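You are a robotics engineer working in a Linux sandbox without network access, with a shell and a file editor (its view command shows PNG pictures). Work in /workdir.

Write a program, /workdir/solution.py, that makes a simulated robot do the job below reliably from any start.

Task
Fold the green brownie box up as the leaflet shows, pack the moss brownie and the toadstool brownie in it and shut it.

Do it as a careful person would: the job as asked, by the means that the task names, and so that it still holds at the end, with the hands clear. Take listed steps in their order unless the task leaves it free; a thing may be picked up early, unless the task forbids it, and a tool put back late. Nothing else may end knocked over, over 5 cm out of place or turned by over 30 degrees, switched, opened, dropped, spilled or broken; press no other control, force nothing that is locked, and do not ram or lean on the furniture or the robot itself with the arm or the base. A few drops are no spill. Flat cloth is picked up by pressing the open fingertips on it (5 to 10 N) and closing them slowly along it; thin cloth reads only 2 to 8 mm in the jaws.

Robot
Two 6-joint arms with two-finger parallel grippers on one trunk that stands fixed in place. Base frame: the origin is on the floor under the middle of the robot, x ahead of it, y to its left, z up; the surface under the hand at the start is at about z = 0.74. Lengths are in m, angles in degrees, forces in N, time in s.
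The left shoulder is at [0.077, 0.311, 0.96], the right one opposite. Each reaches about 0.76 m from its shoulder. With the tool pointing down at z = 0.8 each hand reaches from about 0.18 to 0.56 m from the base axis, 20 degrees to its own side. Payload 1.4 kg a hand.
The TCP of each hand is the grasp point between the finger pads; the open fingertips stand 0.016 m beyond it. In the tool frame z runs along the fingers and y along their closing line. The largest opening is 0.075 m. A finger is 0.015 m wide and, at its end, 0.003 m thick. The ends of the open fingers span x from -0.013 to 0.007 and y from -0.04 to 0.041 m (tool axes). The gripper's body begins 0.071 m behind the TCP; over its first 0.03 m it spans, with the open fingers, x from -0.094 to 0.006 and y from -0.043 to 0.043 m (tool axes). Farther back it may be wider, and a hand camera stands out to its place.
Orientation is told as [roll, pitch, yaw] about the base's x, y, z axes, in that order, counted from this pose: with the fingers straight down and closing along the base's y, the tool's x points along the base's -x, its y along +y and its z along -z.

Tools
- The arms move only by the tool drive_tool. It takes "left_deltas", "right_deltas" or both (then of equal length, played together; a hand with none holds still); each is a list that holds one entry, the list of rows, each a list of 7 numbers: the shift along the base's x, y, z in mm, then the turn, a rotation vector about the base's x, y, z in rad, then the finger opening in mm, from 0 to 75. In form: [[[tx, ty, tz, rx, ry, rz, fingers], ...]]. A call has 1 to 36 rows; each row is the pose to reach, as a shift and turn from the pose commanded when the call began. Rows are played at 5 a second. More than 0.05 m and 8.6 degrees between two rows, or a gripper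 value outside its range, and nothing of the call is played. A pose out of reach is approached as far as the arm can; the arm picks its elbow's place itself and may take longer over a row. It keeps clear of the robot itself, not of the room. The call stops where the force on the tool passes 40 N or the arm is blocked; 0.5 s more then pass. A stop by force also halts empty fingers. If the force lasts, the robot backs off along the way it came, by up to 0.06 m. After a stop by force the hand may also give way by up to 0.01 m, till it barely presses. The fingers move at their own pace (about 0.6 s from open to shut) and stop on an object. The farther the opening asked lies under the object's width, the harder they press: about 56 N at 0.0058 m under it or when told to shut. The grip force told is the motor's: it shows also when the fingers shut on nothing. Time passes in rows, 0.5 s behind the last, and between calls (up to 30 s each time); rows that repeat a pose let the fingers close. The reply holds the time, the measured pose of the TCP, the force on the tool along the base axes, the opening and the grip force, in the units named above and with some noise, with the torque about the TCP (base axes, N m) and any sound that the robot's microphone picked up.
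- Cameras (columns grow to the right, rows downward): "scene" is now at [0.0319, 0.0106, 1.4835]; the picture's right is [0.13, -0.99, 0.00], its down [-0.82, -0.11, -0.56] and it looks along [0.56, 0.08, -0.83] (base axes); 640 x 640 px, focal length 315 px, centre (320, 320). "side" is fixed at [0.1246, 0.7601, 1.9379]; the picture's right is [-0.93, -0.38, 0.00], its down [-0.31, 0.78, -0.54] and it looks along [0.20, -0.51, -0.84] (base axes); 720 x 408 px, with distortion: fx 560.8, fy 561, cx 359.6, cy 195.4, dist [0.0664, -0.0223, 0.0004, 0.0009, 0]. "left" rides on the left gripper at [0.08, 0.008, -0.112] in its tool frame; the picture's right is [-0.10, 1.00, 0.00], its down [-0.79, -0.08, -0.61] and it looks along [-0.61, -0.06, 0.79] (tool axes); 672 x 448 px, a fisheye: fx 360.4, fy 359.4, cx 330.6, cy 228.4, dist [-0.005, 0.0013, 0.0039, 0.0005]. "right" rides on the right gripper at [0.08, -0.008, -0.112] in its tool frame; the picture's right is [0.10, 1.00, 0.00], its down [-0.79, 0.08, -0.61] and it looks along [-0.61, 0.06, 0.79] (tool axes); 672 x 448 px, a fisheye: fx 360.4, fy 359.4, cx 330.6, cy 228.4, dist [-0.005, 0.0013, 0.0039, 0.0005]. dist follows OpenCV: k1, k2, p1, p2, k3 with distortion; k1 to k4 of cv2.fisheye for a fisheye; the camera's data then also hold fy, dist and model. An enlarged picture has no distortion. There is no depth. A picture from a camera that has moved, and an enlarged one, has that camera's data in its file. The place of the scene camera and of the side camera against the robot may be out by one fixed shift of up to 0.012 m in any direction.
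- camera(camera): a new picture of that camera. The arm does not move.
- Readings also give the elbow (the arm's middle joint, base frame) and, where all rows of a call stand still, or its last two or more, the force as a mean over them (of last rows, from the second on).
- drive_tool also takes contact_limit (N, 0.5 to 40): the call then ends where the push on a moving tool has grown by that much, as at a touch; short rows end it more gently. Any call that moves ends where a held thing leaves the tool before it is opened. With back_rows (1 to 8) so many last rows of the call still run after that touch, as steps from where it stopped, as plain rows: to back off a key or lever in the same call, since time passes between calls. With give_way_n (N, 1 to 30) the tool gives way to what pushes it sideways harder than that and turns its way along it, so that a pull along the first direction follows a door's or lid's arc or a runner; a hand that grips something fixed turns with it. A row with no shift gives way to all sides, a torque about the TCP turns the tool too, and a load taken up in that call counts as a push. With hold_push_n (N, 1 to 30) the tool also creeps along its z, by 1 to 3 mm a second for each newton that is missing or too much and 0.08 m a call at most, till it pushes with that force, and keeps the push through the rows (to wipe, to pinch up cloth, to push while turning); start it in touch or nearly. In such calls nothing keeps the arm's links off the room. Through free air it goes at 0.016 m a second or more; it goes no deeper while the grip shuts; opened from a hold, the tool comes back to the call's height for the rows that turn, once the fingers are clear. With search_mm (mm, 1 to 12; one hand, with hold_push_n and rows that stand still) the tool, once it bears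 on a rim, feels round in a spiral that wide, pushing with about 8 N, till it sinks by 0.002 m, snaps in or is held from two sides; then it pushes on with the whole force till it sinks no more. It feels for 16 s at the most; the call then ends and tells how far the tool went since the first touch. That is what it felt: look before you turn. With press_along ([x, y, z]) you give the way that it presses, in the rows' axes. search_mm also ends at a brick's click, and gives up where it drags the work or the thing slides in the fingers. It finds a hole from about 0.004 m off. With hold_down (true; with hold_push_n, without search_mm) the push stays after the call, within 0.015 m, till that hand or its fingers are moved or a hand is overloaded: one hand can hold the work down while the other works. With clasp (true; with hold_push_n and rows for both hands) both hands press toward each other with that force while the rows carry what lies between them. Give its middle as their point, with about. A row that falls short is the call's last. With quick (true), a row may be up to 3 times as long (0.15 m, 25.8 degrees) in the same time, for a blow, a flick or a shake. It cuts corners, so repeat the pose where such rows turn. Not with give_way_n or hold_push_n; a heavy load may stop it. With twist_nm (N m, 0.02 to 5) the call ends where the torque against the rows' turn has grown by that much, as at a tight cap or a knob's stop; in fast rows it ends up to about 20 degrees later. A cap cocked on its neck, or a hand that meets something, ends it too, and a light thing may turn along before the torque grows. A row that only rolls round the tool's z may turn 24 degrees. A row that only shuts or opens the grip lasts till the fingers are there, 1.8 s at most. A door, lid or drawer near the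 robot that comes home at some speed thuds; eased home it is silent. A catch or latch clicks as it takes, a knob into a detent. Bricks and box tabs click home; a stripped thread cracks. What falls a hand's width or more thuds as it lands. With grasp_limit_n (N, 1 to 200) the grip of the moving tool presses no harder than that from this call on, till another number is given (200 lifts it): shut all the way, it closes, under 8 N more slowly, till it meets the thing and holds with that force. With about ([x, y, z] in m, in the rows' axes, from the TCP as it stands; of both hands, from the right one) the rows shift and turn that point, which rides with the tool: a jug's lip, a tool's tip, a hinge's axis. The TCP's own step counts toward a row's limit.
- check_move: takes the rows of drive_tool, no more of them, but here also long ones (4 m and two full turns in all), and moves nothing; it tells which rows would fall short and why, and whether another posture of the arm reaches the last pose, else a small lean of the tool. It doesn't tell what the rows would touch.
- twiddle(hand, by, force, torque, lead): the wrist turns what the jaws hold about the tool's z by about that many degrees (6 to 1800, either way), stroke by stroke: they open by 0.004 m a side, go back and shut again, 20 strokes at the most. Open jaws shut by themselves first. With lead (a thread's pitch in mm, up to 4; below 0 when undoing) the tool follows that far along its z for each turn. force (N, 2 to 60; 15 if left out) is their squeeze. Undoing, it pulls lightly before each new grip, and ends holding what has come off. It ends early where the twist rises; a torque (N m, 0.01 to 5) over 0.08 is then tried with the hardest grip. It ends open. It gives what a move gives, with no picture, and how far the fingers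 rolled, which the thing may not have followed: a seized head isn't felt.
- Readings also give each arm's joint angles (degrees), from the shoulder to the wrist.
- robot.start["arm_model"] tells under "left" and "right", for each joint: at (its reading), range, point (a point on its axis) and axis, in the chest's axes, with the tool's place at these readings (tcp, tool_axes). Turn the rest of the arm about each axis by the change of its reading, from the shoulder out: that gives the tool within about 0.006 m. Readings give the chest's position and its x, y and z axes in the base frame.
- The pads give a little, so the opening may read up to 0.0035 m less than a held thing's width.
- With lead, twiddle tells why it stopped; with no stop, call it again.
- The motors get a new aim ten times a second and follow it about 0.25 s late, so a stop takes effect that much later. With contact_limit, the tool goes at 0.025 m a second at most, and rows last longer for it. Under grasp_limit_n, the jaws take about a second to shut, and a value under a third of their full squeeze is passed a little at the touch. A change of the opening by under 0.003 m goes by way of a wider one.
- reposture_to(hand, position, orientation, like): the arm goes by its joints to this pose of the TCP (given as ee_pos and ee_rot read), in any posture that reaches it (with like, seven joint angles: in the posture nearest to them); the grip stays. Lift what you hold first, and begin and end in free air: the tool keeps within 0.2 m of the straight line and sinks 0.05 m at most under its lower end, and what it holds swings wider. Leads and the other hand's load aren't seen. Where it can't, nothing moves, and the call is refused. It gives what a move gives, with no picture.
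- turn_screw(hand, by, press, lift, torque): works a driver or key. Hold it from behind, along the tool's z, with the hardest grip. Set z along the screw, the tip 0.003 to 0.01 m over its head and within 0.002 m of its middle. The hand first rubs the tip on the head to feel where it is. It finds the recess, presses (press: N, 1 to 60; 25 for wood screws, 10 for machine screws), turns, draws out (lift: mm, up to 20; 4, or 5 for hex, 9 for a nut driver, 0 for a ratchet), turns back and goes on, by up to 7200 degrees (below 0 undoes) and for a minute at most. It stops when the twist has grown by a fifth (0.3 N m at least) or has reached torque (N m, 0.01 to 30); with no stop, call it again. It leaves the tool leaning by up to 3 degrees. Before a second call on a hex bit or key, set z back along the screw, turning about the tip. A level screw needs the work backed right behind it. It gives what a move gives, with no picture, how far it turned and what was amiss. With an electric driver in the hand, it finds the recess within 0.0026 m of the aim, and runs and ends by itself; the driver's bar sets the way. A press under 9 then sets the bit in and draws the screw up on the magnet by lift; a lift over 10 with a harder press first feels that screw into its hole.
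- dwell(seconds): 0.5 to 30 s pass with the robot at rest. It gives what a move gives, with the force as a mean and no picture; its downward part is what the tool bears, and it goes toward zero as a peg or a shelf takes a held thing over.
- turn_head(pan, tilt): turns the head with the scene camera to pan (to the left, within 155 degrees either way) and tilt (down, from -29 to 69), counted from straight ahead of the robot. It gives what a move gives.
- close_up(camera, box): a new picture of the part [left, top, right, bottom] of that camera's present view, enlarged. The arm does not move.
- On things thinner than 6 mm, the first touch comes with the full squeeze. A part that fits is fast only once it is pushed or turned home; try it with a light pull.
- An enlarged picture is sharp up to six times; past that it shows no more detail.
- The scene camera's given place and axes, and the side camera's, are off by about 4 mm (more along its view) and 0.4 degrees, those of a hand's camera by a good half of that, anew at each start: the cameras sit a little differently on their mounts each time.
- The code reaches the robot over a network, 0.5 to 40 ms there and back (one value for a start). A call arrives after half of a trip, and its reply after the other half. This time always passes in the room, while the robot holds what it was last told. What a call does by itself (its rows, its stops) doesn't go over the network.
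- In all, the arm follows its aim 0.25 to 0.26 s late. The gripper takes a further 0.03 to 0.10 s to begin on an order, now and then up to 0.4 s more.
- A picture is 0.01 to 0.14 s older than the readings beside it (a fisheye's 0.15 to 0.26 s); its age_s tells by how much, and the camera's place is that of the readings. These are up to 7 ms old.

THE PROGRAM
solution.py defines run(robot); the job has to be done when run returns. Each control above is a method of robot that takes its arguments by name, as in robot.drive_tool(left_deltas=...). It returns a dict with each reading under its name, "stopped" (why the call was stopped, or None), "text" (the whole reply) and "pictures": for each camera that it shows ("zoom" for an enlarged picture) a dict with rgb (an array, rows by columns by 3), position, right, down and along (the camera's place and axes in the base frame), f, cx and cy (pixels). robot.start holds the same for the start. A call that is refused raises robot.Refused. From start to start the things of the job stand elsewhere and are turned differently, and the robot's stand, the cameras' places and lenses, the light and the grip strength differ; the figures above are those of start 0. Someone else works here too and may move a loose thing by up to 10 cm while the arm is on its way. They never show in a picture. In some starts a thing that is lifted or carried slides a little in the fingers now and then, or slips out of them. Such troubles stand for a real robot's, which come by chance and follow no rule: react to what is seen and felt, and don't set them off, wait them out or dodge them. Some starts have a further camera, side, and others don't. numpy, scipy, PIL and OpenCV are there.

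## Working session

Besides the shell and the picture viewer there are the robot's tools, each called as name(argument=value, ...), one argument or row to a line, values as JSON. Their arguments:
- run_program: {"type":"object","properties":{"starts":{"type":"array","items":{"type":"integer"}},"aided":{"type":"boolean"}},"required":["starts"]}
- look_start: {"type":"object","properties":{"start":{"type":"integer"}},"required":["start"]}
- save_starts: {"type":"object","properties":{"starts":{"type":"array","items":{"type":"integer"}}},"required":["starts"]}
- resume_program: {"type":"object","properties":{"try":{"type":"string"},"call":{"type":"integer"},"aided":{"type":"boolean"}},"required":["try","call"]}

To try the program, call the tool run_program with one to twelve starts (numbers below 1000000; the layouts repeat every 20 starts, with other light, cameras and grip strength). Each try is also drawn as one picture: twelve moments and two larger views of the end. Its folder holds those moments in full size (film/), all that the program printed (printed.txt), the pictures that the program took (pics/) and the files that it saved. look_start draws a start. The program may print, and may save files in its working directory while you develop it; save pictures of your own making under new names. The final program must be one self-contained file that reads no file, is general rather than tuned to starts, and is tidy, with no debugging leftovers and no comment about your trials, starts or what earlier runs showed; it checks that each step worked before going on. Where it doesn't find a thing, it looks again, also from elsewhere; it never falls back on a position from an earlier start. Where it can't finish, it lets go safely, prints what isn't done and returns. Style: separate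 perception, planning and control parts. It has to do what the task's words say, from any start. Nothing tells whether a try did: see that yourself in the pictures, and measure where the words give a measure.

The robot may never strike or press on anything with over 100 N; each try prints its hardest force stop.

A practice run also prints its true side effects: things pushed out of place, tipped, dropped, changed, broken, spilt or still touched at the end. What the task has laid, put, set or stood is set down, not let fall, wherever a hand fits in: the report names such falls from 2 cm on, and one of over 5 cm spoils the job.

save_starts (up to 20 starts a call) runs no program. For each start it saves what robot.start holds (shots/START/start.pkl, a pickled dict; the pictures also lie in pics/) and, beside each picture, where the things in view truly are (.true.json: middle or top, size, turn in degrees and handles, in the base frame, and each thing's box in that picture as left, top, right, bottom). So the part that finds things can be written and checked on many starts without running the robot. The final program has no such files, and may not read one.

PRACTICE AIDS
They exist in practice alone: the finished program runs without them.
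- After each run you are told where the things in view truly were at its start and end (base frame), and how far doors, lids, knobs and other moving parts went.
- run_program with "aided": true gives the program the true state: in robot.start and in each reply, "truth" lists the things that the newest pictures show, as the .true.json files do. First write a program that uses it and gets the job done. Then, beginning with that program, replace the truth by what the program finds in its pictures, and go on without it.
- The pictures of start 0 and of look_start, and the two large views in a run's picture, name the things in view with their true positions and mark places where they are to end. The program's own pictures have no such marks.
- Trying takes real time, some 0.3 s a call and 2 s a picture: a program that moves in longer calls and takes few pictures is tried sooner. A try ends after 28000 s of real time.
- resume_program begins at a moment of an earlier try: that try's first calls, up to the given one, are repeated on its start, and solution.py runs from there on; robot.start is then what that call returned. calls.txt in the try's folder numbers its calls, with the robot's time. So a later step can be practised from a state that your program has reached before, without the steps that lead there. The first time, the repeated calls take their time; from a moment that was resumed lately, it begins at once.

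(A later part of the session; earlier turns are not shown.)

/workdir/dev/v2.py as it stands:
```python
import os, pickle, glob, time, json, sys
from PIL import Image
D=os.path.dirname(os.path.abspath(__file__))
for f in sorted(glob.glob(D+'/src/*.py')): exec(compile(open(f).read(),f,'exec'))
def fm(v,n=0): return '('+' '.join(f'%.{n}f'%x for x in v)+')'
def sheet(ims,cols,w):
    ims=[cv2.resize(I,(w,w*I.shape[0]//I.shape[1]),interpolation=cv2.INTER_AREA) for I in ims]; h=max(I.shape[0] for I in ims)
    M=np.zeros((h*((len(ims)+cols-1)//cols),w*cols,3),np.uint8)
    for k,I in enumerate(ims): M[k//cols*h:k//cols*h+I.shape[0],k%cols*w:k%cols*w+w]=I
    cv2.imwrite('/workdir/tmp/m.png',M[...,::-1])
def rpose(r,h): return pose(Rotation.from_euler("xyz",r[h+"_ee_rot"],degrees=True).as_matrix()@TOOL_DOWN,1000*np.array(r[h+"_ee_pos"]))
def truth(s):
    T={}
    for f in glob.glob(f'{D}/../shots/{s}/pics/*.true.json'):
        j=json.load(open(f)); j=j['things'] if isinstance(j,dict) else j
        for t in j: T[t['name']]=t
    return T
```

```bash
cd /workdir && cat dev/src/d_control.py; cat dev/debug.py
```

```text
# ====================================================== control =======================================================

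class Arms:
    """Drives the soft arms to true poses: makes up for their errors, their friction and their give under load."""
    STIFFNESS = np.radians([70.0, 70.0, 70.0, 25.0, 10.0, 10.0])  # N m for a degree of lag
    DEAD_BAND = np.array([0.35, 1.2, 1.0, 0.9, 0.8, 0.7])         # lag with which a joint comes to rest
    MOST_LAG, MOST_OFFSET = 9.0, 105.0                            # beyond these the robot takes the arm for blocked
    FLEX = 7.0                                                    # by which dragging fingertips trail their reading

    def __init__(self, robot, belief):
        self.robot, self.belief, self.reading = robot, belief, robot.start
        self.aim = {h: self.read(h) for h in HANDS}
        self.opening = {h: self.gap(h) for h in HANDS}
        self.push = {h: np.zeros(3) for h in HANDS}
        self.band = {h: {1: self.DEAD_BAND.copy(), -1: -self.DEAD_BAND} for h in HANDS}
        self.adrift = set()  # hands whose aims the robot has cut short by more than a little
        self.heard, self.carrying = "", False

    def call(self, name, **arguments):
        try:
            reply = getattr(self.robot, name)(**arguments)
        except self.robot.Refused as refusal:
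            raise Stumble(f"{name} was refused: {refusal}") from refusal
        if "left_ee_pos" in reply:
            self.reading = reply
        self.heard += str(reply.get("heard", ""))
        return reply

    def wait(self, seconds):
        self.call("dwell", seconds=seconds)

    def read(self, hand):
        R = Rotation.from_euler("xyz", self.reading[hand + "_ee_rot"], degrees=True).as_matrix() @ TOOL_DOWN
        return pose(R, 1000 * np.array(self.reading[hand + "_ee_pos"]))

    def joints(self, hand):
        return inverse_kinematics(hand, self.read(hand))

    def pose(self, hand):
        return tool_pose(hand, self.joints(hand) + self.belief.joint_errors(hand))

    def gap(self, hand):
        return 1000 * self.reading[hand + "_finger_gap"]

    def holds_brownie(self, hand):
        return self.gap(hand) > 30 and self.reading[hand + "_grip_force"] > 0.8

    def force(self, hand):
        return np.array(self.reading[hand + "_contact_force"])

    def tip_moment(self, hand):
        return np.array(self.reading[hand + "_moment"]) - np.cross(self.read(hand)[:3, :3] @ TIP, self.force(hand)) / 1000

    def loaded(self, hand):
        return np.linalg.norm(self.push[hand]) > 5

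    def move(self, pace=30.0, spin=6.0, free=True, **paths):
        """Plays each hand's steps, at most `pace` mm and `spin` degrees a row; `free` says that it touches nothing."""
        planned = {h: self._rows(h, steps, pace, spin) for h, steps in paths.items()}
        before = {h: self.joints(h) for h in paths}
        self._play({h: rows + rows[-1:] for h, (rows, _) in planned.items()})
        for h, (_, way) in planned.items():
            if free and not self.push[h].any():
                self._learn_friction(h, way, before[h])

    def reach(self, hand, T, gap=None, tolerance=2.0):
        """Moves through free air, and again while the fingertips are off by more than the tolerance."""
        for _ in range(3):
            self.move(**{hand: [Step(T, gap)]})
            if np.linalg.norm(apply(self.pose(hand), TIP) - apply(T, TIP)) < tolerance:
                return

    def travel(self, height, **goals):
        """goals: hand -> (pose, opening)."""
        self.move(46, 8.2, **{h: route(h, self.pose(h), T, height, gap) for h, (T, gap) in goals.items()})

    def swing(self, hand, poses, gap=None):
        self.move(46, 8.2, **{hand: [Step(T, gap) for T in joint_path(hand, [self.pose(hand), *poses])]})

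    def press(self, hand, force, rows=4):
        """Presses straight down from where the hand is; with no force it takes the load off."""
        self.move(free=False, **{hand: [Step(self.pose(hand), push=-force * Z, rows=rows)]})

    def slide(self, hand, goal, force):
        """Slides to the goal while it presses down; leads the aim on till the friction gives."""
        way = (goal - self.pose(hand))[:3, 3] * [1, 1, 0]
        way /= np.linalg.norm(way)
        push, goal = force * (0.45 * way - Z), shift(*self.FLEX * way) @ goal
        aim = goal
        self.move(15, **{hand: [Step(self.pose(hand), push=push), Step(aim, push=push)]})
        for _ in range(4):
            short = (apply(goal, TIP) - apply(self.pose(hand), TIP)) * [1, 1, 0]
            if short @ way < 5:
                break
            aim = shift(*short) @ aim
            self.move(15, **{hand: [Step(aim, push=push, rows=2)]})

    def nudge(self, hand, axis, degrees):
        """Turns the aim about the fingertips, whatever the load."""
        self._play({hand: [(about(apply(self.aim[hand], TIP), axis, degrees) @ self.aim[hand], self.opening[hand])]})

    def jaws(self, hand, gap, limit=None, rows=3):
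        self._play({hand: [(self.aim[hand], gap)] * rows}, **({"grasp_limit_n": limit} if limit else {}))
        return self.gap(hand)

    def _rows(self, hand, steps, pace, spin):
        """The aims for the steps, and the way that each joint goes last."""
        T, gap, push, rest = self.pose(hand), self.opening[hand], self.push[hand], self.joints(hand)
        low, high = self.band[hand][-1], self.band[hand][1]
        lead = np.clip(inverse_kinematics(hand, self.aim[hand]) - rest, low, high) * (not push.any())
        rows, way = [], np.zeros(6)
        for step in steps:
            count = int(np.ceil(max(step.rows, *np.divide(apart(T, step.T), [pace, spin]))))
            end_gap = gap if step.gap is None else step.gap
            for s in np.arange(1, count + 1) / count:
                here = blend(T, step.T, s)
                q = inverse_kinematics(hand, here) - self.belief.joint_errors(hand)
                moves = np.abs(q - rest) > 0.12
                way = np.where(moves, np.sign(q - rest), way)
                lead = np.where(moves, np.where(q > rest, high, low), lead)
                rest = np.where(moves, q, rest)
                lag = joint_torques(hand, q, push + (step.push - push) * s, apply(here, step.at)) / self.STIFFNESS
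                offset = apart(here, tool_pose(hand, q + lag))[0]
                lag /= max(1.0, abs(lag[1]) / self.MOST_LAG, offset / self.MOST_OFFSET)
                rows.append((tool_pose(hand, q + lead + lag), gap + (end_gap - gap) * s))
            T, gap, push = step.T, end_gap, step.push
        self.push[hand] = push
        return rows, way

    def _learn_friction(self, hand, way, before):
        q = self.joints(hand)
        if hand in self.adrift:
            self.adrift.remove(hand)
            self.aim[hand] = tool_pose(hand, q + self.band[hand][1] * (way > 0) + self.band[hand][-1] * (way < 0))
        lag = inverse_kinematics(hand, self.aim[hand]) - q
        for j in np.flatnonzero(way):
            side = int(way[j])
            band = self.band[hand][side]
            if abs(q[j] - before[j]) > 0.12 or side * lag[j] > side * band[j]:
                band[j] += 0.6 * (side * np.clip(side * lag[j], 0, 2.2 * self.DEAD_BAND[j]) - band[j])

    def _play(self, rows, **options):
        timeline = []
        for k in range(max(map(len, rows.values()))):
            timeline += self._bridged({h: r[min(k, len(r) - 1)] for h, r in rows.items()}, timeline and timeline[-1])
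        while timeline:
            chunk, timeline = timeline[:36], timeline[36:]
            start = {h: (self.aim[h], self.opening[h]) for h in HANDS}
            deltas = {h + "_deltas": [[self._delta(h, *row[h]) for row in chunk]] for h in chunk[0]}
            reply = self.call("drive_tool", **deltas, **options)
            for h in chunk[0]:
                self.aim[h], self.opening[h] = chunk[-1][h]
            if reply["stopped"]:
                timeline = self._after_stop(reply["stopped"], start, chunk + timeline)
            elif cut := next((reply[key] for key in reply if "out of reach" in key), None):
                timeline = self._after_shortfall(cut, start, chunk + timeline)

    def _after_stop(self, why, start, rows):
        """A stop leaves both aims where the hands stand. Gives the rows to go on with, if it was a false alarm."""
        self.aim, self.adrift = {h: self.read(h) for h in HANDS}, set()
        row = re.search(r"row (\d+)", why)
        if self.carrying or not row or "held thing left" not in why:
            self.push = {h: np.zeros(3) for h in HANDS}
            self._give_up(why, rows[0])
        rest = [{**start, **later} for later in rows[int(row[1]) - 1:]]
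        return self._bridged(rest[0]) + rest[1:]

    def _after_shortfall(self, why, start, rows):
        """A row out of reach ends the call on the way to it. Gives the rows to go on with, if little was missing."""
        told = re.search(r"row (\d+).*short by ([\d.]+) m and ([\d.]+) degrees", why)
        row, distance, angle = (int(told[1]), 1000 * float(told[2]), float(told[3])) if told else (1, np.inf, np.inf)
        for h, (missed, _) in rows[row - 1].items():
            last = [start, *rows][row - 1][h][0]
            self.aim[h] = blend(missed, last, min(1, distance / max(1, apart(missed, last)[0])))
        if distance > 7 or angle > 5:
            self.adrift.update(rows[0])
            self._give_up(why, rows[0])
        return rows[row:] and self._bridged(rows[row]) + rows[row + 1:]

    def _give_up(self, why, hands):
        self.opening.update({h: self.gap(h) for h in hands if self.opening[h] > self.gap(h)})
        raise Stumble(why)

    def _bridged(self, row, start=None):
        """The row, cut up into as many as the robot takes."""
        start = start or {h: (self.aim[h], self.opening[h]) for h in row}
        spans = np.array([apart(start[h][0], row[h][0]) for h in row])
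        parts = int(np.ceil(max(1, (spans / [48.0, 8.3]).max())))
        return [{h: (blend(start[h][0], row[h][0], i / parts), row[h][1]) for h in row} for i in range(1, parts + 1)]

    def _delta(self, hand, T, gap):
        A = self.aim[hand]
        return [float(n) for n in (*T[:3, 3] - A[:3, 3], *rotvec(T[:3, :3] @ A[:3, :3].T), np.clip(gap, 0, 75))]


# ---- development only ----
import pickle, base64, traceback, sys, time, copy
def fm(v,n=0): return '('+' '.join(f'%.{n}f'%x for x in v)+')'
def ab(n): return {'near wing':'nw','far wing':'fw','front wall':'F','wall top':'T','inner wall':'I','back wall':'B'}.get(n) or ''.join(w[0] for w in n.split())
class Spy:
    def __init__(s,robot,n): s.r=robot; s.start=robot.start; s.n=n; s.Refused=robot.Refused; s.truth=[]; s.tn=-1; s.calls=[]; s.t=0
    def __getattr__(s,name):
        def f(**k):
            r=getattr(s.r,name)(**k); s.n+=1; s.t=r.get('clock',s.t)
            if 'heard' in r: log('  heard',r['heard'])
            if r.get('stopped'): log('  stopped',r['stopped'][:150])
            t=r.get('truth')
            if t and r.get('pictures'): s.truth=t['things'] if isinstance(t,dict) else t; s.tn=s.n
            s.calls.append((s.n,name,k,{a:b for a,b in r.items() if a not in('pictures','truth','text')},where()))
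            return r
        return f
def where():
    f=sys._getframe(); o=[]
    while f:
        if isinstance(f.f_locals.get('self'),Job) and f.f_code.co_name not in('run','attempt','move','<lambda>'): o.append('%s:%d'%(f.f_code.co_name,f.f_lineno))
        f=f.f_back
    return '>'.join(o[::-1])
def log(*a): LOG.write('%d %ds '%(SPY.n,SPY.t)+' '.join(map(str,a))+'\n'); LOG.flush()
def true_state():
    B,ang,oth=None,{},{}
    for t in SPY.truth:
        if t['name']=='green brownie box':
            R=turn(Z,t['yaw']-180)@turn(X,-t['tilt']); B=pose(R,np.array(t['centre'])*1000-R[:,2]*1.5)
        elif t['name'].startswith('green') and 'now' in t:
            n=t['name'][18:].replace('left','far').replace('right','near').replace('lid w','w').replace('lid f','f')
            if n in CREASES: ang[n]=t['now']
        elif t['name'].endswith(' brownie'): oth[t['name']]=t
    return B,ang,oth
_absorb=Belief.absorb
TRIALS=[]
def absorb(s,view,loaded):
    before=copy.deepcopy((s.x,s.P,s.base)); a0=s.angles; b0=s.base; t=time.process_time(); fit=_absorb(s,view,loaded); t=time.process_time()-t
    B,ang,_=view.truth; a=s.angles; sd=np.sqrt(np.diag(s.P)); sa=dict(zip(CREASES,sd[s.PARTS['creases']]))
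    e='' if B is None else 'err%s%+.1f t%.0f/%.0f'%(fm((s.base-B)[:3,3]),(bearing(s.base[:3,0])-bearing(B[:3,0])+180)%360-180,np.degrees(np.arccos(min(1,s.base[2,2]))),np.degrees(np.arccos(B[2,2])))
    ch=' '.join('%s=%.0f~%.0f%s'%(ab(n),a[n],sa[n],'/%.0f'%ang[n] if n in ang else '') for n in CREASES if (abs(a[n]-a0[n])>1.5 or abs(a[n]-ang.get(n,a[n]))>2.5 or sa[n]>3.5) and not (n in('wall top','inner wall') and a['wall top']+a['inner wall']>174))
    line=(' #%d'%view.n,view.camera[0].upper(),'ok' if fit.convincing() else 'NO','%d*%.2f'%(len(fit.found),fit.found.mean() if len(fit.found) else 0),'%s%.0f'%(fm(s.base[:2,3]),bearing(s.base[:3,0])),'mv%.0f'%apart(b0,s.base)[0],e,ch)
    TRIALS.append((s,fit,line,dict(n=view.n,camera=view.camera,args=view.args,pic={k:v for k,v in view.picture.items() if k!='rgb'},before=before,after=copy.deepcopy((s.x,s.P,s.base)),loaded=loaded,truth=view.truth,ok=fit.convincing(),where=where(),cpu=t)))
    return fit
Belief.absorb=absorb
_likeliest=Eyes._likeliest
def likeliest(s,rivals,views):
    TRIALS.clear(); w,fits=_likeliest(s,rivals,views); sc={}
    for b,fit,line,rec in TRIALS:
        sc[id(b)]=sc.get(id(b),0)+fit.merit
        if b is w: log(*line); VIEWS.append(rec)
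    if len(sc)>1: log('  rivals',' '.join(('[%.0f]' if k==id(w) else '%.0f')%v for k,v in sc.items()),'' if next(iter(sc))==id(w) else 'OTHER')
    return w,fits
Eyes._likeliest=likeliest
_view=Eyes._view
def view_(s,camera,picture,tint=None):
    v=_view(s,camera,picture,tint); v.n=SPY.n; v.truth=true_state(); v.args=({h:s.arms.read(h) for h in HANDS},{h:s.arms.gap(h) for h in HANDS},tint)
    ALL[v.n]=dict(camera=camera,args=v.args,pic={k:x for k,x in picture.items() if k!='rgb'},truth=v.truth,things=SPY.truth,x=s.belief.x.copy(),base=s.belief.base); return v
Eyes._view=view_
_look=Eyes.look
def look(s,*c,**k):
    log('look',where(),' '.join('%s g%.0f F%s'%(h[0],s.arms.gap(h),fm(s.arms.force(h))) for h in HANDS if s.arms.loaded(h) or s.arms.opening[h]==0)); return _look(s,*c,**k)
Eyes.look=look
_sf=Belief.sight_fingertips
def sf(s,view,gap):
    o=_sf(s,view,gap); log('  mount',view.camera,o,fm(s.x[s.PARTS[view.camera][6:]],1)); return o
Belief.sight_fingertips=sf
_mb=Eyes.measure_brownie
def mb(s,view,name,*a,**k):
    T=_mb(s,view,name,*a,**k); t=view.truth[2].get(name)
    log(' #%d'%view.n,name,None if T is None else fm(T[:3,3])+'%.0f'%(bearing(T[:3,0])%180),'true',t and fm(np.array(t['centre'])*1000-[0,0,10])+'%.0f t%d'%(t['yaw']%180,t['tilt'])); return T
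Eyes.measure_brownie=mb
_jaws=Arms.jaws
def jaws(s,hand,gap,limit=None,rows=3):
    g0=s.gap(hand); g=_jaws(s,hand,gap,limit,rows); log('  jaws',hand,'%.1f->%.1f (%.0f,%s)'%(g0,g,gap,limit)); return g
Arms.jaws=jaws
def dump(): pickle.dump(dict(views=VIEWS,states=STATES,calls=SPY.calls,all=ALL),open('log.pkl','wb'))
class Halt(BaseException): pass
_attempt=Job.attempt
def attempt(s,name,step,creases):
    if any(u in name for u in UNTIL) or SPY.t-T0>CAP: raise Halt
    v=s.eyes.overview
    STATES[SPY.n]=copy.deepcopy(dict(n=SPY.n,name=name,belief=s.belief.__dict__,arms={k:x for k,x in s.arms.__dict__.items() if k not in('robot','belief','reading')},job={k:x for k,x in s.__dict__.items() if k not in('belief','arms','eyes')},eyes={k:x for k,x in s.eyes.__dict__.items() if k not in('belief','arms','overview')},overview=v and (v.frame,v.tint,{k:x for k,x in v.picture.items() if k!='rgb'})))
    log('==',name); _attempt(s,name,step,creases); dump()
    log('=> ',' '.join('%s=%.0f'%(ab(n),a) for n,a in s.belief.angles.items() if abs(a)>2))
Job.attempt=attempt
_recover=Job.recover
def recover(s,*a):
    global TROUBLES
    log('!!',''.join(traceback.format_exception_only(*sys.exc_info()[:2])).strip()[:200],[f.name+':%d'%f.lineno for f in traceback.extract_tb(sys.exc_info()[2])][1:4]); TROUBLES+=1
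    if TROUBLES>MAXT: raise Halt
    return _recover(s,*a)
Job.recover=recover
def run(robot):
    global LOG,SPY,VIEWS,STATES,ALL,TROUBLES,T0
    T0=robot.start.get("clock",0)
    st=pickle.loads(base64.b64decode(STATE)) if STATE else None
    LOG=open('log.txt','w'); SPY=Spy(robot,st['n'] if st else 0); VIEWS=[]; STATES={}; ALL={}; TROUBLES=0
    job=Job(SPY)
    if st:
        job.belief.__dict__.update(st['belief']); job.arms.__dict__.update(st['arms']); job.__dict__.update(st['job']); job.eyes.__dict__.update(st['eyes'])
        if st['overview']:
            v=job.eyes.overview=View.__new__(View); v.frame,v.tint,v.picture=st['overview']; v.green=np.zeros((640,640)); v.camera='scene'; v.tool=None
    try: job.run()
    except Halt: print('halted')
    except Exception: log(traceback.format_exc()); print(traceback.format_exc()[-600:])
    log('end', 'left',fm(job.belief.joint_errors('left'),1),'right',fm(job.belief.joint_errors('right'),1)); dump()
```

```bash
cd /workdir && grep -n -A60 '== fold the far front ear' runs/056_start128/log.txt | cut -c1-230 | head -110
```

```text
79:151 249s == fold the far front ear in
80-152 254s look fold_ear:1449>approach:1277 l g0 F(-2 3 22)
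81-154 255s  #154 R ok 273*0.91 (379 -223)-7 mv0 err(-11 -3 -0)-0.4 t0/0 
82-156 259s   jaws right 44.2->6.1 (0,30)
83-156 259s !! <run_path>.Stumble: the right jaws closed to 6.1 mm ['fold_ear:1451', 'grasp:1305']
84-158 263s   jaws right 5.4->24.6 (25,None)
85-161 267s   jaws left 0.0->25.0 (25,None)
86-164 278s look recover:1343 
87-168 279s  #166 S ok 530*0.97 (382 -223)-7 mv3 err(-10 -3 0)-1.0 t0/0 fs=84~1 ffe=-16~2
88-168 279s  #167 L ok 101*0.91 (382 -224)-7 mv1 err(-10 -4 0)-1.0 t0/0 
89-168 279s  #168 R ok 500*0.94 (380 -225)-7 mv2 err(-12 -5 0)-1.1 t0/0 
90-168 279s   rivals [-63] -89 -66 -90 
91-168 279s =>  ns=91 nfe=90 nbe=-43 fs=84 ffe=-15 fbe=-42
92-168 279s == fold the far side up
93-169 287s look fold_side:1401>approach:1277 
94-171 288s  #171 R ok 231*0.82 (380 -225)-7 mv1 err(-12 -5 0)-1.1 t0/0 fbe=-42~1/-39
95-172 295s look fold_side:1402>pin:1296>approach:1277 l g0 F(-0 -1 5)
96-174 296s  #174 L ok 268*0.84 (380 -225)-7 mv0 err(-12 -5 0)-1.1 t0/0 fbe=-42~1/-39
97-179 303s   stopped stopped in row 9 (left hand): the arm was blocked (hand on something outside); the commanded pose is now the measured one
98-179 303s !! <run_path>.Stumble: stopped in row 9 (left hand): the arm was blocked (hand on something outside); the commanded pose is now the measured one ['fold_side:1402', 'pin:1299', 'press:1085']
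99-181 306s   jaws right 74.9->74.9 (90,None)
100-184 310s   jaws left 0.0->25.0 (25,None)
101-187 321s look recover:1343 
102-191 322s  #189 S ok 551*0.82 (376 -213)-7 mv13 err(-12 -5 0)-0.3 t1/0 
103-191 322s  #190 L ok 120*0.91 (377 -213)-7 mv0 err(-11 -5 0)-0.4 t0/0 
104-191 322s  #191 R ok 486*0.80 (376 -214)-7 mv1 err(-12 -6 0)-0.4 t1/0 
105-191 322s   rivals [-96] -104 -123 
106-191 322s =>  ns=91 nfe=90 nbe=-44 fs=83 ffe=-15 fbe=-41
107-191 322s == fold the far side up
108-192 329s look fold_side:1401>approach:1277 
109-194 330s  #194 R ok 202*0.78 (376 -214)-7 mv0 err(-12 -6 1)-0.4 t0/0 ns=91~0/85
110-195 337s look fold_side:1402>pin:1296>approach:1277 l g0 F(-2 1 9)
111-197 338s  #197 L ok 240*0.79 (375 -214)-7 mv0 err(-13 -6 0)-0.4 t0/0 ns=90~0/87
112-202 346s   stopped stopped in row 9 (left hand): the arm was blocked (hand on something outside); the commanded pose is now the measured one
113-202 346s !! <run_path>.Stumble: stopped in row 9 (left hand): the arm was blocked (hand on something outside); the commanded pose is now the measured one ['fold_side:1402', 'pin:1299', 'press:1085']
114-204 349s   jaws right 74.9->74.9 (90,None)
115-207 353s   jaws left 0.0->25.0 (25,None)
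116-210 364s look recover:1343 
117-214 365s  #212 S ok 560*0.84 (372 -198)-8 mv16 err(-12 -5 0)-0.9 t1/0 
118-214 365s  #213 L ok 139*0.91 (372 -199)-8 mv0 err(-12 -6 0)-1.0 t0/0 
119-214 365s  #214 R ok 484*0.87 (371 -199)-8 mv1 err(-13 -6 0)-1.1 t1/0 
120-214 365s   rivals [-77] -82 -102 
121-214 365s =>  ns=90 nfe=90 nbe=-44 fs=83 ffe=-16 fbe=-41
122-214 365s == fold the far side up
123-215 372s look fold_side:1401>approach:1277 
124-217 373s  #217 R ok 217*0.88 (371 -199)-8 mv0 err(-13 -6 0)-1.0 t0/0 ns=90~0/85
125-218 379s look fold_side:1402>pin:1296>approach:1277 l g0 F(-0 0 9)
126-220 380s  #220 L ok 268*0.73 (371 -199)-8 mv0 err(-13 -6 0)-1.0 t0/0 ns=90~0/83
127-225 388s   stopped stopped in row 9 (left hand): the arm was blocked (hand on something outside); the commanded pose is now the measured one
128-225 388s !! <run_path>.Stumble: stopped in row 9 (left hand): the arm was blocked (hand on something outside); the commanded pose is now the measured one ['fold_side:1402', 'pin:1299', 'press:1085']
129-227 391s   jaws right 74.9->74.9 (90,None)
130-230 395s   jaws left 0.0->25.0 (25,None)
131-233 406s look recover:1343 
132-237 407s  #235 S ok 560*0.82 (364 -184)-9 mv17 err(-11 -6 -0)-1.1 t0/0 
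133-237 407s  #236 L ok 143*0.91 (364 -184)-9 mv0 err(-11 -6 -1)-1.1 t0/0 
134-237 407s  #237 R ok 489*0.75 (363 -184)-9 mv1 err(-12 -6 -1)-1.1 t0/0 
135-237 407s   rivals [-84] -89 -109 
136-237 407s =>  ns=90 nfe=90 nbe=-44 fs=84 ffe=-15 fbe=-41
137-237 407s == fold the far side up
138-238 413s look fold_side:1400>drag_blank:1363>pin:1296>approach:1277 
139-240 414s  #240 R ok 103*0.99 (363 -184)-9 mv1 err(-12 -6 -1)-1.1 t0/0 
```

```bash
cd /workdir && sed -n '/== roll the front/,$p' runs/056_start133/log.txt | cut -c1-230 | head -70; echo; sed -n '/== roll the front/,$p' runs/056_start140/log.txt | cut -c1-230 | head -50; cat dev/t13.py
```

```text
309 509s == roll the front wall over
311 516s look roll_wall:1467>raise_wall:1495>approach:1277 l g0 F(-1 -0 -3)
313 517s  #313 R ok 143*0.95 (398 -221)-2 mv1 err(-4 0 0)+0.1 t0/0 
314 519s look roll_wall:1467>raise_wall:1496>approach:1277 l g0 F(1 -0 2)
316 520s  #316 L ok 333*0.88 (397 -221)-2 mv1 err(-5 -0 0)+0.0 t0/0 
318 523s   jaws right 36.3->2.2 (0,200)
324 538s look roll_wall:1467>raise_wall:1513 l g0 F(6 -5 -3) r g2 F(-4 -1 16)
328 539s  #326 S ok 274*0.94 (402 -109)-2 mv6 err(-4 -3 0)-0.0 t0/0 F=88~1/90 T=6~4/6 I=8~4/5 ffe=85~1/90
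328 539s  #327 L ok 89*0.84 (402 -109)-2 mv0 err(-4 -3 1)-0.0 t0/0 T=6~4/6 I=8~4/5 ffe=85~1/90
328 539s  #328 R ok 119*0.90 (402 -109)-2 mv0 err(-4 -3 1)-0.1 t0/0 T=5~4/6 I=8~4/5 ffe=85~1/90
328 539s   rivals [5] -371 
329 545s   stopped stopped in row 19 (left hand): the held thing left the tool; the commanded pose is now the measured one
331 548s   stopped stopped in row 5 (left hand): the held thing left the tool; the commanded pose is now the measured one
332 549s look roll_wall:1480 r g2 F(2 -1 12)
335 550s  #334 L ok 113*0.84 (401 -111)-2 mv2 err(-6 -4 0)-0.4 t0/0 T=85~9/68 I=65~10/82
335 550s  #335 S ok 86*0.98 (402 -110)-2 mv2 err(-5 -3 0)-0.2 t0/0 T=85~9/68 I=65~10/82
335 550s   rivals [-21] -362 
338 556s   jaws right 2.2->24.2 (24,None)
339 557s =>  F=90 T=85 I=65 ns=91 nfe=90 nbe=91 fs=90 ffe=90 fbe=84
339 557s == click its tabs home
340 561s look click_wall:1526 
343 562s  #342 L ok 211*0.80 (402 -109)-2 mv1 err(-4 -2 0)+0.0 t0/0 T=83~8/64 I=65~10/91
343 562s  #343 S ok 296*0.97 (402 -108)-2 mv0 err(-4 -1 0)-0.0 t0/0 T=82~8/64 I=65~10/91
346 569s   jaws left 28.6->8.4 (0,200)
349 573s   jaws left 8.4->8.8 (0,20)
350 574s   jaws left 8.8->9.0 (0,8)
351 576s   jaws left 9.0->9.2 (0,5)
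354 580s   jaws left 30.0->8.4 (0,200)
357 584s   jaws left 8.4->8.7 (0,20)
358 586s   jaws left 8.7->9.0 (0,8)
359 587s   jaws left 9.0->9.1 (0,5)
361 591s !! <run_path>.Stumble: the tabs didn't click ['click_wall:1543']
363 593s   jaws right 75.0->75.0 (90,None)
366 597s   jaws left 75.0->75.0 (90,None)
369 604s look recover:1343 
373 605s  #371 S ok 480*0.96 (391 -108)-3 mv11 err(-4 -2 0)-0.3 t0/0 T=47~5 I=63~5
373 605s  #372 L ok 126*0.85 (391 -108)-3 mv0 err(-4 -2 0)-0.3 t0/0 T=47~5 I=63~5
373 605s  #373 R ok 504*0.89 (391 -109)-3 mv1 err(-4 -3 0)-0.3 t0/0 T=46~5 I=65~5
373 605s   rivals -42 -34 [13] -34 OTHER
373 605s =>  F=51 T=46 I=65 ns=91 nfe=90 nbe=91 fs=90 ffe=90 fbe=84
373 605s == roll the front wall over
374 613s look roll_wall:1467>raise_wall:1495>approach:1277 
376 614s  #376 R ok 207*0.75 (390 -109)-3 mv1 err(-5 -3 1)-0.3 t0/0 T=45~5/39 I=65~5/69 ffe=90~1/87
377 619s look roll_wall:1467>raise_wall:1496>approach:1277 
379 620s  #379 L ok 91*0.93 (390 -109)-3 mv0 err(-5 -3 1)-0.3 t0/0 T=45~4/39 I=64~4/69 ffe=90~1/87
381 623s   jaws right 36.0->2.1 (0,200)
387 635s look roll_wall:1467>raise_wall:1513 r g2 F(-3 -1 11)
391 636s  #389 S ok 117*0.97 (393 -113)-5 mv4 err(-5 -4 1)-0.3 t0/0 F=85~7/90 T=55~6/39 I=55~7/70
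391 636s  #390 L ok 129*0.77 (393 -113)-5 mv1 err(-5 -4 0)-0.3 t0/0 F=90~1/90 T=54~5/39 I=54~5/70
391 636s  #391 R ok 147*0.83 (393 -113)-5 mv0 err(-5 -4 0)-0.2 t0/0 T=52~4/39 I=57~5/70
391 636s   rivals [-20] -137 
393 641s look roll_wall:1480 l g29 F(-5 10 3) r g2 F(-2 -0 13)
396 642s  #395 L ok 145*0.82 (393 -113)-5 mv0 err(-5 -3 0)-0.4 t0/0 T=84~9/53 I=65~10/100
396 642s  #396 S ok 90*0.98 (394 -113)-5 mv0 err(-4 -3 0)-0.4 t0/0 T=83~9/53 I=65~10/100
396 642s   rivals [-11] -164 
399 647s   jaws right 2.2->24.2 (24,None)
400 648s =>  F=90 T=83 I=65 ns=90 nfe=90 nbe=91 fs=90 ffe=90 fbe=83
400 648s == click its tabs home
401 652s look click_wall:1526 
404 653s  #403 L ok 212*0.81 (393 -109)-5 mv4 err(-3 -1 1)-0.1 t0/0 T=81~8/54 I=65~10/100
404 653s  #404 S ok 301*0.97 (392 -110)-5 mv1 err(-4 -2 1)-0.2 t0/0 T=81~8/54 I=65~10/100
407 659s   jaws left 29.8->8.3 (0,200)
410 664s   jaws left 8.3->8.7 (0,20)
411 665s   jaws left 8.7->9.0 (0,8)
412 666s   jaws left 9.0->9.1 (0,5)
415 670s   jaws left 30.4->8.3 (0,200)
418 675s   jaws left 8.3->8.7 (0,20)
419 676s   jaws left 8.7->9.0 (0,8)
420 677s   jaws left 9.0->9.2 (0,5)
422 681s !! <run_path>.Stumble: the tabs didn't click ['click_wall:1543']

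194 350s == roll the front wall over
196 357s look roll_wall:1467>raise_wall:1495>approach:1277 l g0 F(-0 1 -3)
198 358s  #198 R ok 183*0.97 (383 -226)-5 mv1 err(0 1 -1)-0.5 t0/0 
199 360s look roll_wall:1467>raise_wall:1496>approach:1277 l g0 F(0 -1 2)
201 361s  #201 L ok 360*0.86 (382 -226)-5 mv1 err(-1 1 -1)-0.3 t0/0 
203 365s   jaws right 36.3->2.0 (0,200)
209 380s look roll_wall:1467>raise_wall:1513 l g0 F(6 -3 -2) r g2 F(0 -1 10)
213 381s  #211 S ok 251*0.91 (405 -110)1 mv3 err(-1 -2 -1)-0.2 t1/0 F=86~1/90 T=7~4/5 I=10~4/4 ns=88~1/86
213 381s  #212 L ok 109*0.74 (405 -110)1 mv1 err(-1 -2 -1)-0.5 t0/0 F=87~1/90 T=7~4/5 I=10~4/4
213 381s  #213 R ok 158*0.91 (405 -110)1 mv0 err(-1 -2 -1)-0.5 t0/0 F=87~1/90 T=7~4/5 I=10~4/4
213 381s   rivals [-29] -420 
215 389s   stopped stopped in row 5 (left hand): the held thing left the tool; the commanded pose is now the measured one
216 390s look roll_wall:1480 r g2 F(-1 -2 12)
219 391s  #218 L ok 152*0.91 (405 -112)-0 mv3 err(-1 -3 -0)-1.2 t0/0 T=82~7/56 I=64~8/94 ns=88~1/86
219 391s  #219 S ok 71*0.92 (406 -111)0 mv1 err(-0 -2 -0)-0.9 t0/0 T=82~7/56 I=64~8/94
219 391s   rivals [-55] -397 
222 396s   jaws right 2.0->24.1 (24,None)
223 398s =>  F=89 T=82 I=64 ns=88 nfe=90 nbe=92 fs=91 ffe=90 fbe=87
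223 398s == click its tabs home
224 402s look click_wall:1526 
227 403s  #226 L ok 212*0.82 (395 -110)2 mv11 err(2 -2 -0)-1.3 t0/0 T=76~6/57 I=62~8/100 ns=90~0/91
227 403s  #227 S ok 295*0.97 (394 -109)2 mv2 err(1 -1 -0)-1.1 t0/0 T=75~6/57 I=62~8/100
230 409s   jaws left 29.0->8.3 (0,200)
233 414s   jaws left 8.3->8.6 (0,20)
234 415s   jaws left 8.6->9.2 (0,8)
235 417s   jaws left 9.2->9.2 (0,5)
238 421s   jaws left 30.4->8.3 (0,200)
241 425s   jaws left 8.3->8.6 (0,20)
242 427s   jaws left 8.6->8.9 (0,8)
243 428s   jaws left 8.9->9.2 (0,5)
245 432s !! <run_path>.Stumble: the tabs didn't click ['click_wall:1543']
247 434s   jaws right 74.9->74.9 (90,None)
250 438s   jaws left 74.9->74.9 (90,None)
253 445s look recover:1343 
257 446s  #255 S ok 497*0.94 (378 -108)1 mv16 err(1 -1 0)-0.5 t0/0 T=46~5 I=62~5
257 446s  #256 L ok 118*0.84 (378 -109)0 mv1 err(1 -2 0)-0.5 t0/0 T=46~5 I=62~5
257 446s  #257 R ok 488*0.87 (377 -109)1 mv0 err(0 -2 0)-0.4 t0/0 T=45~5 I=62~5
257 446s   rivals -83 -79 [-37] -85 OTHER
257 446s =>  F=51 T=45 I=62 ns=91 nfe=90 nbe=92 fs=91 ffe=90 fbe=87
257 446s == roll the front wall over
258 454s look roll_wall:1467>raise_wall:1495>approach:1277 
260 455s  #260 R ok 212*0.81 (376 -108)1 mv1 err(-1 -1 0)-0.4 t0/0 T=43~5/33 I=62~5/72
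261 461s look roll_wall:1467>raise_wall:1496>approach:1277 
263 462s  #263 L ok 95*0.81 (377 -109)0 mv1 err(-0 -2 0)-0.5 t0/0 T=43~4/33 I=62~4/72
265 464s   jaws right 36.0->2.0 (0,200)
271 477s look roll_wall:1467>raise_wall:1513 l g48 F(-8 9 2) r g2 F(-0 -1 12)
275 478s  #273 S ok 136*0.97 (390 -114)-4 mv1 err(0 -3 1)-1.5 t0/0 F=86~7/90 T=54~6/33 I=54~6/72
275 478s  #274 L ok 142*0.81 (390 -114)-4 mv0 err(-0 -3 0)-1.5 t0/0 F=91~1/90 T=52~5/33 I=53~5/72
275 478s  #275 R ok 150*0.79 (390 -114)-4 mv0 err(-0 -3 0)-1.4 t0/0 T=50~4/33 I=55~5/72
275 478s   rivals [-73] -162 
# t13.py RUN..: clicks
from ov import *
for r in sys.argv[1:]:
    L=load(r); o=''
    for n,name,k,rep,wh in L['calls']:
        if 'click_wall' in wh and 'approach' not in wh and 'left_deltas' in k:
            B=belief_of([w for w in L['views'] if w['n']<=n][-1]['after']); h='left'
            T=inv(B.base)@tool_pose(h,inverse_kinematics(h,rpose(rep,h))+B.joint_errors(h))
            o+=' %s%.0f%s'%(fm(apply(T,TIP)[1:]),rep['left_contact_force'][2],'*' if 'heard' in rep else '')
    print(r[-2:],o,'cpu %.2f n%d'%(np.mean([w['cpu'] for w in L['views']]),len(L['views'])))
```

```bash
cd /workdir/dev && cat tru.py; cat ov.py | head -50; cat calls.py; python3 t13.py 056_start{123,124,130,132,135,136,137,139,145} | cut -c1-260; python3 t13.py 056_start{133,140} | cut -c1-500
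```

```text
# tru.py RUN n1,n2: true angles at these views
from ov import *
def ab(n): return {'near wing':'nw','far wing':'fw','front wall':'F','wall top':'T','inner wall':'I','back wall':'B'}.get(n) or ''.join(w[0] for w in n.split())
if __name__=='__main__':
  L=load(sys.argv[1])
  for n in map(int,sys.argv[2].split(',')):
    B,ang,o=L['all'][n]['truth']; print(n,'' if B is None else fm(B[:3,3])+'%.0f t%.0f'%(bearing(B[:3,0]),np.degrees(np.arccos(B[2,2]))),' '.join('%s=%.1f'%(ab(k),v) for k,v in ang.items() if abs(v)>.5))
# ov.py RUN n1,n2,.. [cols] [width] [raw]: logged views with the fitted borders (yellow found, red not), guess in blue
from v2 import *
def rundir(r): return sorted(glob.glob(f'{D}/../runs/{r}*'))[0]
def load(r): return pickle.load(open(rundir(r)+'/log.pkl','rb'))
def getview(r,L,n):
    a=L['all'][n]; fs=sorted(glob.glob(f'{rundir(r)}/pics/*.png'),key=lambda x:int(os.path.basename(x).split('_')[0])); f=fs[sorted(L['all']).index(n)-len(L['all'])]
    return View(a['camera'],{**a['pic'],'rgb':np.array(Image.open(f).convert('RGB'))},*a['args'])
def belief_of(s):
    b=Belief(); b.x,b.P,b.base=s[0].copy(),s[1].copy(),s[2].copy(); return b
def frames_of(b,v): return np.array(list(panel_poses(inv(b.camera(v))@b.base,b.angles).values()))
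def overlay(v,after=None,before=None,text=''):
    I=v.picture['rgb'].astype(float); I=255*np.clip(I/np.percentile(I,99),0,1)**.8
    if after is not None: I[v.clear==0]*=[.8,.8,1]
    I=np.uint8(I).copy(); slope=np.float32(np.dstack(np.gradient(v.green)[::-1]))
    if before is not None:
        for p in green_borders(v,before)[2]: cv2.circle(I,tuple(np.int32(p.round())),1,(0,80,255),-1)
    if after is not None:
        pn,pt,px,n=green_borders(v,after)
        if len(px):
            o=np.arange(-2,3)-.7; ok=(-(sample(slope,px[:,None]+o[:,None]*n[:,None])*n[:,None]).sum(2)).sum(1)>.3
            for p,k in zip(px,ok): cv2.circle(I,tuple(np.int32(p.round())),2,(255,255,0) if k else (255,0,0),-1)
    cv2.putText(I,text,(4,22),0,.7,(255,0,255),2); return I
if __name__=='__main__':
    r=sys.argv[1]; L=load(r); ims=[]; A=sys.argv[3:]+[None]*3
    for n in map(int,sys.argv[2].split(',')):
        v=getview(r,L,n); w=[w for w in L['views'] if w['n']==n]
        ims.append(overlay(v,frames_of(belief_of(w[0]['after']),v),frames_of(belief_of(w[0]['before']),v),str(n)) if w and not A[2] else overlay(v,text=str(n)))
    sheet(ims,int(A[0] or 3),int(A[1] or 500))
# calls.py RUN a b: per call the true tip in the card frame (by the belief at the next view), aim lead, gap, force
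from ov import *
r=sys.argv[1]; L=load(r); a,b=int(sys.argv[2]),int(sys.argv[3])
for n,name,k,rep,wh in L['calls']:
    if not a<=n<=b or name in('camera','close_up'): continue
    w=[w for w in L['views'] if w['n']<=n] or L['views'][:1]; B=belief_of(w[-1]['after']); o=''
    for h in HANDS:
        if h+'_deltas' in k:
            T=inv(B.base)@tool_pose(h,inverse_kinematics(h,rpose(rep,h))+B.joint_errors(h))
            o+=' %s[%d] tip%s z%s y%s g%.1f F%s M%s'%(h[0],len(k[h+'_deltas'][0]),fm(apply(T,TIP),1),fm(T[:3,2],2),fm(T[:3,1],2),rep[h+'_finger_gap']*1000,fm(B.base[:3,:3].T@rep[h+'_contact_force']),fm(B.base[:3,:3].T@rep[h+'_moment'],2))
    print(n,wh.split('>')[0].split(':')[-1],name[:5],o,rep.get('heard',''),(rep.get('stopped') or '')[:60])
23  (65 19)5 (66 18)3 (63 19)3 (63 19)3 (63 16)15 (63 16)15 (63 14)14* (63 17)1 (62 14)1 (66 77)-2 cpu 0.32 n85
24  (62 18)4 (63 17)4 (61 18)3 (62 18)2 (61 15)16 (61 15)16 (61 14)15* (62 17)4 (57 16)1 (65 76)-3 cpu 0.31 n85
30  (63 18)5 (64 14)4 (62 14)5 (62 14)3 (62 12)17 (62 12)17 (64 2)13* (63 5)2 (64 5)0 (69 77)-4 cpu 0.31 n86
32  (66 19)5 (66 18)3 (63 18)3 (63 18)3 (63 16)16 (63 16)15 (63 15)13* (63 17)2 (62 15)1 (66 78)-2 cpu 0.31 n84
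35  (63 19)4 (65 14)5 (61 14)5 (62 14)4 (63 12)18 (63 12)16 (63 9)14* (62 11)2 (62 11)1 (70 75)-2 cpu 0.31 n81
36  (62 17)5 (64 14)4 (65 15)6 (65 15)4 (65 12)17 (66 12)16 (67 3)13 (67 3)14 (66 5)2 (65 6)-3 (66 6)1* (67 7)-1 (69 4)9 (68 5)1 (68 5)1 (67 78)-3 cpu 0.31 n94
37  (60 18)4 (61 18)3 (60 19)3 (60 19)2 (62 16)16 (62 16)14 (61 15)14* (60 15)1 (58 14)0 (68 78)-3 cpu 0.32 n89
39  (61 21)5 (65 17)3 (66 16)4 (65 16)2 (66 16)15 (66 16)14 (66 14)14* (65 15)0 (69 10)-1 (69 76)-3 cpu 0.32 n81
45  (59 19)4 (64 15)4 (64 15)5 (64 15)2 (64 13)14 (64 13)15 (64 11)12* (63 13)2 (63 12)-1 (62 81)-3 cpu 0.31 n101
33  (63 17)4 (65 15)2 (65 15)2 (65 15)2 (66 13)15 (66 12)15 (66 12)14 (67 3)11 (66 5)1 (68 6)-2 (70 5)-0 (71 7)-2 (71 4)9 (72 4)9 (71 4)8 (72 4)8 (71 5)1 (76 75)-4 (64 20)3 (64 20)1 (65 20)2 (66 20)1 (67 17)13 (66 17)13 (66 17)14 (68 10)9 (67 9)0 (70 8)1 (71 10)1 (71 10)-1 (73 4)12 (73 4)12 (73 4)10 (73 3)12 (72 4)-0 (75 75)-4 (67 19)4 (67 19)2 (67 19)1 (67 19)1 (67 17)14 (67 17)14 (67 17)13 (67 9)9 (67 7)-1 (68 8)0 (69 9)1 (69 10)-0 (72 4)13 (72 4)14 (72 4)12 (72 2)11 (71 4)2 (73 76)-4 (64 20)4
40  (63 17)5 (65 14)1 (66 13)2 (66 13)2 (67 12)14 (67 12)14 (67 11)14 (67 10)13 (67 12)1 (66 12)2 (69 11)1 (69 11)1 (69 9)15 (70 9)15 (69 9)14 (69 9)14 (69 11)0 (76 75)-3 (61 23)4 (61 23)2 (63 22)1 (65 22)1 (66 20)12 (66 20)12 (66 20)12 (66 20)12 (64 22)2 (64 21)2 (67 20)2 (66 20)1 (67 19)14 (68 18)12 (67 18)12 (67 18)12 (67 20)2 (77 72)-4 (63 23)4 (65 23)2 (66 22)1 (65 22)1 (66 21)12 (66 21)13 (66 21)12 (66 21)13 (65 22)3 (63 22)2 (65 21)2 (66 21)2 (66 20)13 (66 19)12 (66 19)12 (66 19)13 (65 20
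```

```bash
cd /workdir && for r in 123 124 130 132 135 136 137 139 145 133 140; do echo "--- $r"; grep -A3 -E 'look (roll_wall:1480|click_wall:1526|click_wall:1546)' runs/056_start$r/log.txt | grep ' L ' | head -3 | cut -c1-200; grep heard runs/056_start$r/log.txt | head -2; done
```

```text
--- 123
207 373s  #206 L ok 99*0.87 (405 -119)-5 mv4 err(-14 -4 0)-0.6 t0/0 T=87~9/97 I=65~10/50
215 385s  #214 L ok 181*0.92 (397 -114)-3 mv10 err(-11 -2 1)-1.1 t0/0 T=87~9/97 I=65~10/58
228 402s  #227 L ok 299*0.92 (391 -118)-3 mv8 err(-10 0 -0)+0.0 t0/0 
222 397s   heard click, click
--- 124
205 372s  #204 L ok 110*0.89 (405 -121)-5 mv4 err(-13 -3 -0)+0.1 t0/0 T=89~8/97 I=66~10/50
213 383s  #212 L ok 165*0.93 (397 -117)-4 mv9 err(-10 -2 0)-0.6 t0/0 T=89~8/97 I=66~10/58
226 401s  #225 L ok 292*0.93 (387 -123)-4 mv11 err(-9 0 -0)-0.3 t0/0 
220 395s   heard click, click
--- 130
219 392s  #218 L ok 131*0.91 (404 -120)-6 mv3 err(-19 -6 0)-1.5 t0/0 T=87~9/98 I=65~10/56
228 404s  #227 L ok 183*0.93 (398 -115)-4 mv8 err(-16 -5 0)-1.4 t0/0 T=87~9/97 I=65~10/59
241 422s  #240 L ok 292*0.93 (394 -119)-4 mv6 err(-17 -3 1)-1.4 t0/0 
235 417s   heard click, click
--- 132
218 395s  #217 L ok 105*0.84 (402 -119)-5 mv5 err(-9 -0 -0)+0.2 t0/0 T=87~9/97 I=65~10/50
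226 408s  #225 L ok 198*0.92 (394 -112)-2 mv12 err(-5 1 1)-0.4 t0/0 T=86~9/97 I=65~10/57
239 426s  #238 L ok 293*0.93 (383 -115)-2 mv12 err(-3 3 -0)+0.7 t0/0 
233 420s   heard click, click
--- 135
202 374s  #201 L ok 150*0.81 (403 -121)-5 mv3 err(-6 -4 0)-1.2 t0/0 T=86~10/98 I=65~10/50
210 386s  #209 L ok 171*0.93 (398 -115)-3 mv8 err(-3 -3 0)-1.5 t0/0 T=87~8/97 I=65~10/57
223 404s  #222 L ok 285*0.87 (392 -119)-3 mv8 err(-3 -0 -0)-0.9 t0/0 
217 397s   heard click, click
--- 136
255 444s  #254 L ok 127*0.88 (404 -120)-5 mv2 err(-10 -7 0)-0.9 t0/0 T=87~9/96 I=65~10/51
264 457s  #263 L ok 166*0.95 (398 -117)-4 mv7 err(-9 -7 0)-1.7 t0/0 T=87~9/97 I=65~10/56
283 484s  #282 L ok 299*0.93 (393 -117)-3 mv4 err(-8 -5 1)-1.5 t0/0 
275 474s   heard click, click
--- 137
232 411s  #231 L ok 126*0.94 (402 -116)-4 mv3 err(-18 -10 -0)-1.6 t0/0 T=87~9/98 I=65~10/48
240 424s  #239 L ok 204*0.88 (401 -113)-3 mv3 err(-16 -8 1)-1.6 t0/0 T=90~9/96 I=65~10/56
253 441s  #252 L ok 314*0.93 (398 -121)-2 mv9 err(-15 -6 1)-1.5 t0/0 
247 435s   heard click, click
--- 139
211 374s  #210 L ok 170*0.89 (403 -118)-4 mv5 err(6 -10 0)-1.0 t0/0 T=86~10/97 I=65~10/48
220 387s  #219 L ok 198*0.90 (403 -112)-4 mv5 err(10 -6 0)-0.7 t0/0 T=88~9/96 I=65~10/59
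233 405s  #232 L ok 307*0.94 (399 -114)-4 mv4 err(11 -4 -0)-0.7 t0/0 
227 400s   heard click, click
--- 145
239 420s  #238 L NO 63*0.79 (406 -120)-4 mv0 err(-8 3 0)+2.7 t0/0 T=85~10/97 I=65~10/56
248 432s  #247 L ok 140*0.93 (400 -121)-4 mv8 err(1 7 0)-0.6 t0/0 T=86~8/97 I=66~10/62
261 450s  #260 L ok 254*0.90 (392 -129)-3 mv4 err(-2 6 0)-0.0 t0/0 T=85~9/80 I=65~9/99
255 444s   heard click, click
--- 133
335 550s  #334 L ok 113*0.84 (401 -111)-2 mv2 err(-6 -4 0)-0.4 t0/0 T=85~9/68 I=65~10/82
343 562s  #342 L ok 211*0.80 (402 -109)-2 mv1 err(-4 -2 0)+0.0 t0/0 T=83~8/64 I=65~10/91
396 642s  #395 L ok 145*0.82 (393 -113)-5 mv0 err(-5 -3 0)-0.4 t0/0 T=84~9/53 I=65~10/100
--- 140
219 391s  #218 L ok 152*0.91 (405 -112)-0 mv3 err(-1 -3 -0)-1.2 t0/0 T=82~7/56 I=64~8/94 ns=88~1/86
227 403s  #226 L ok 212*0.82 (395 -110)2 mv11 err(2 -2 -0)-1.3 t0/0 T=76~6/57 I=62~8/100 ns=90~0/91
280 485s  #279 L ok 163*0.87 (390 -115)-4 mv1 err(0 -4 0)-0.5 t1/0 T=85~10/48 I=65~10/106
```

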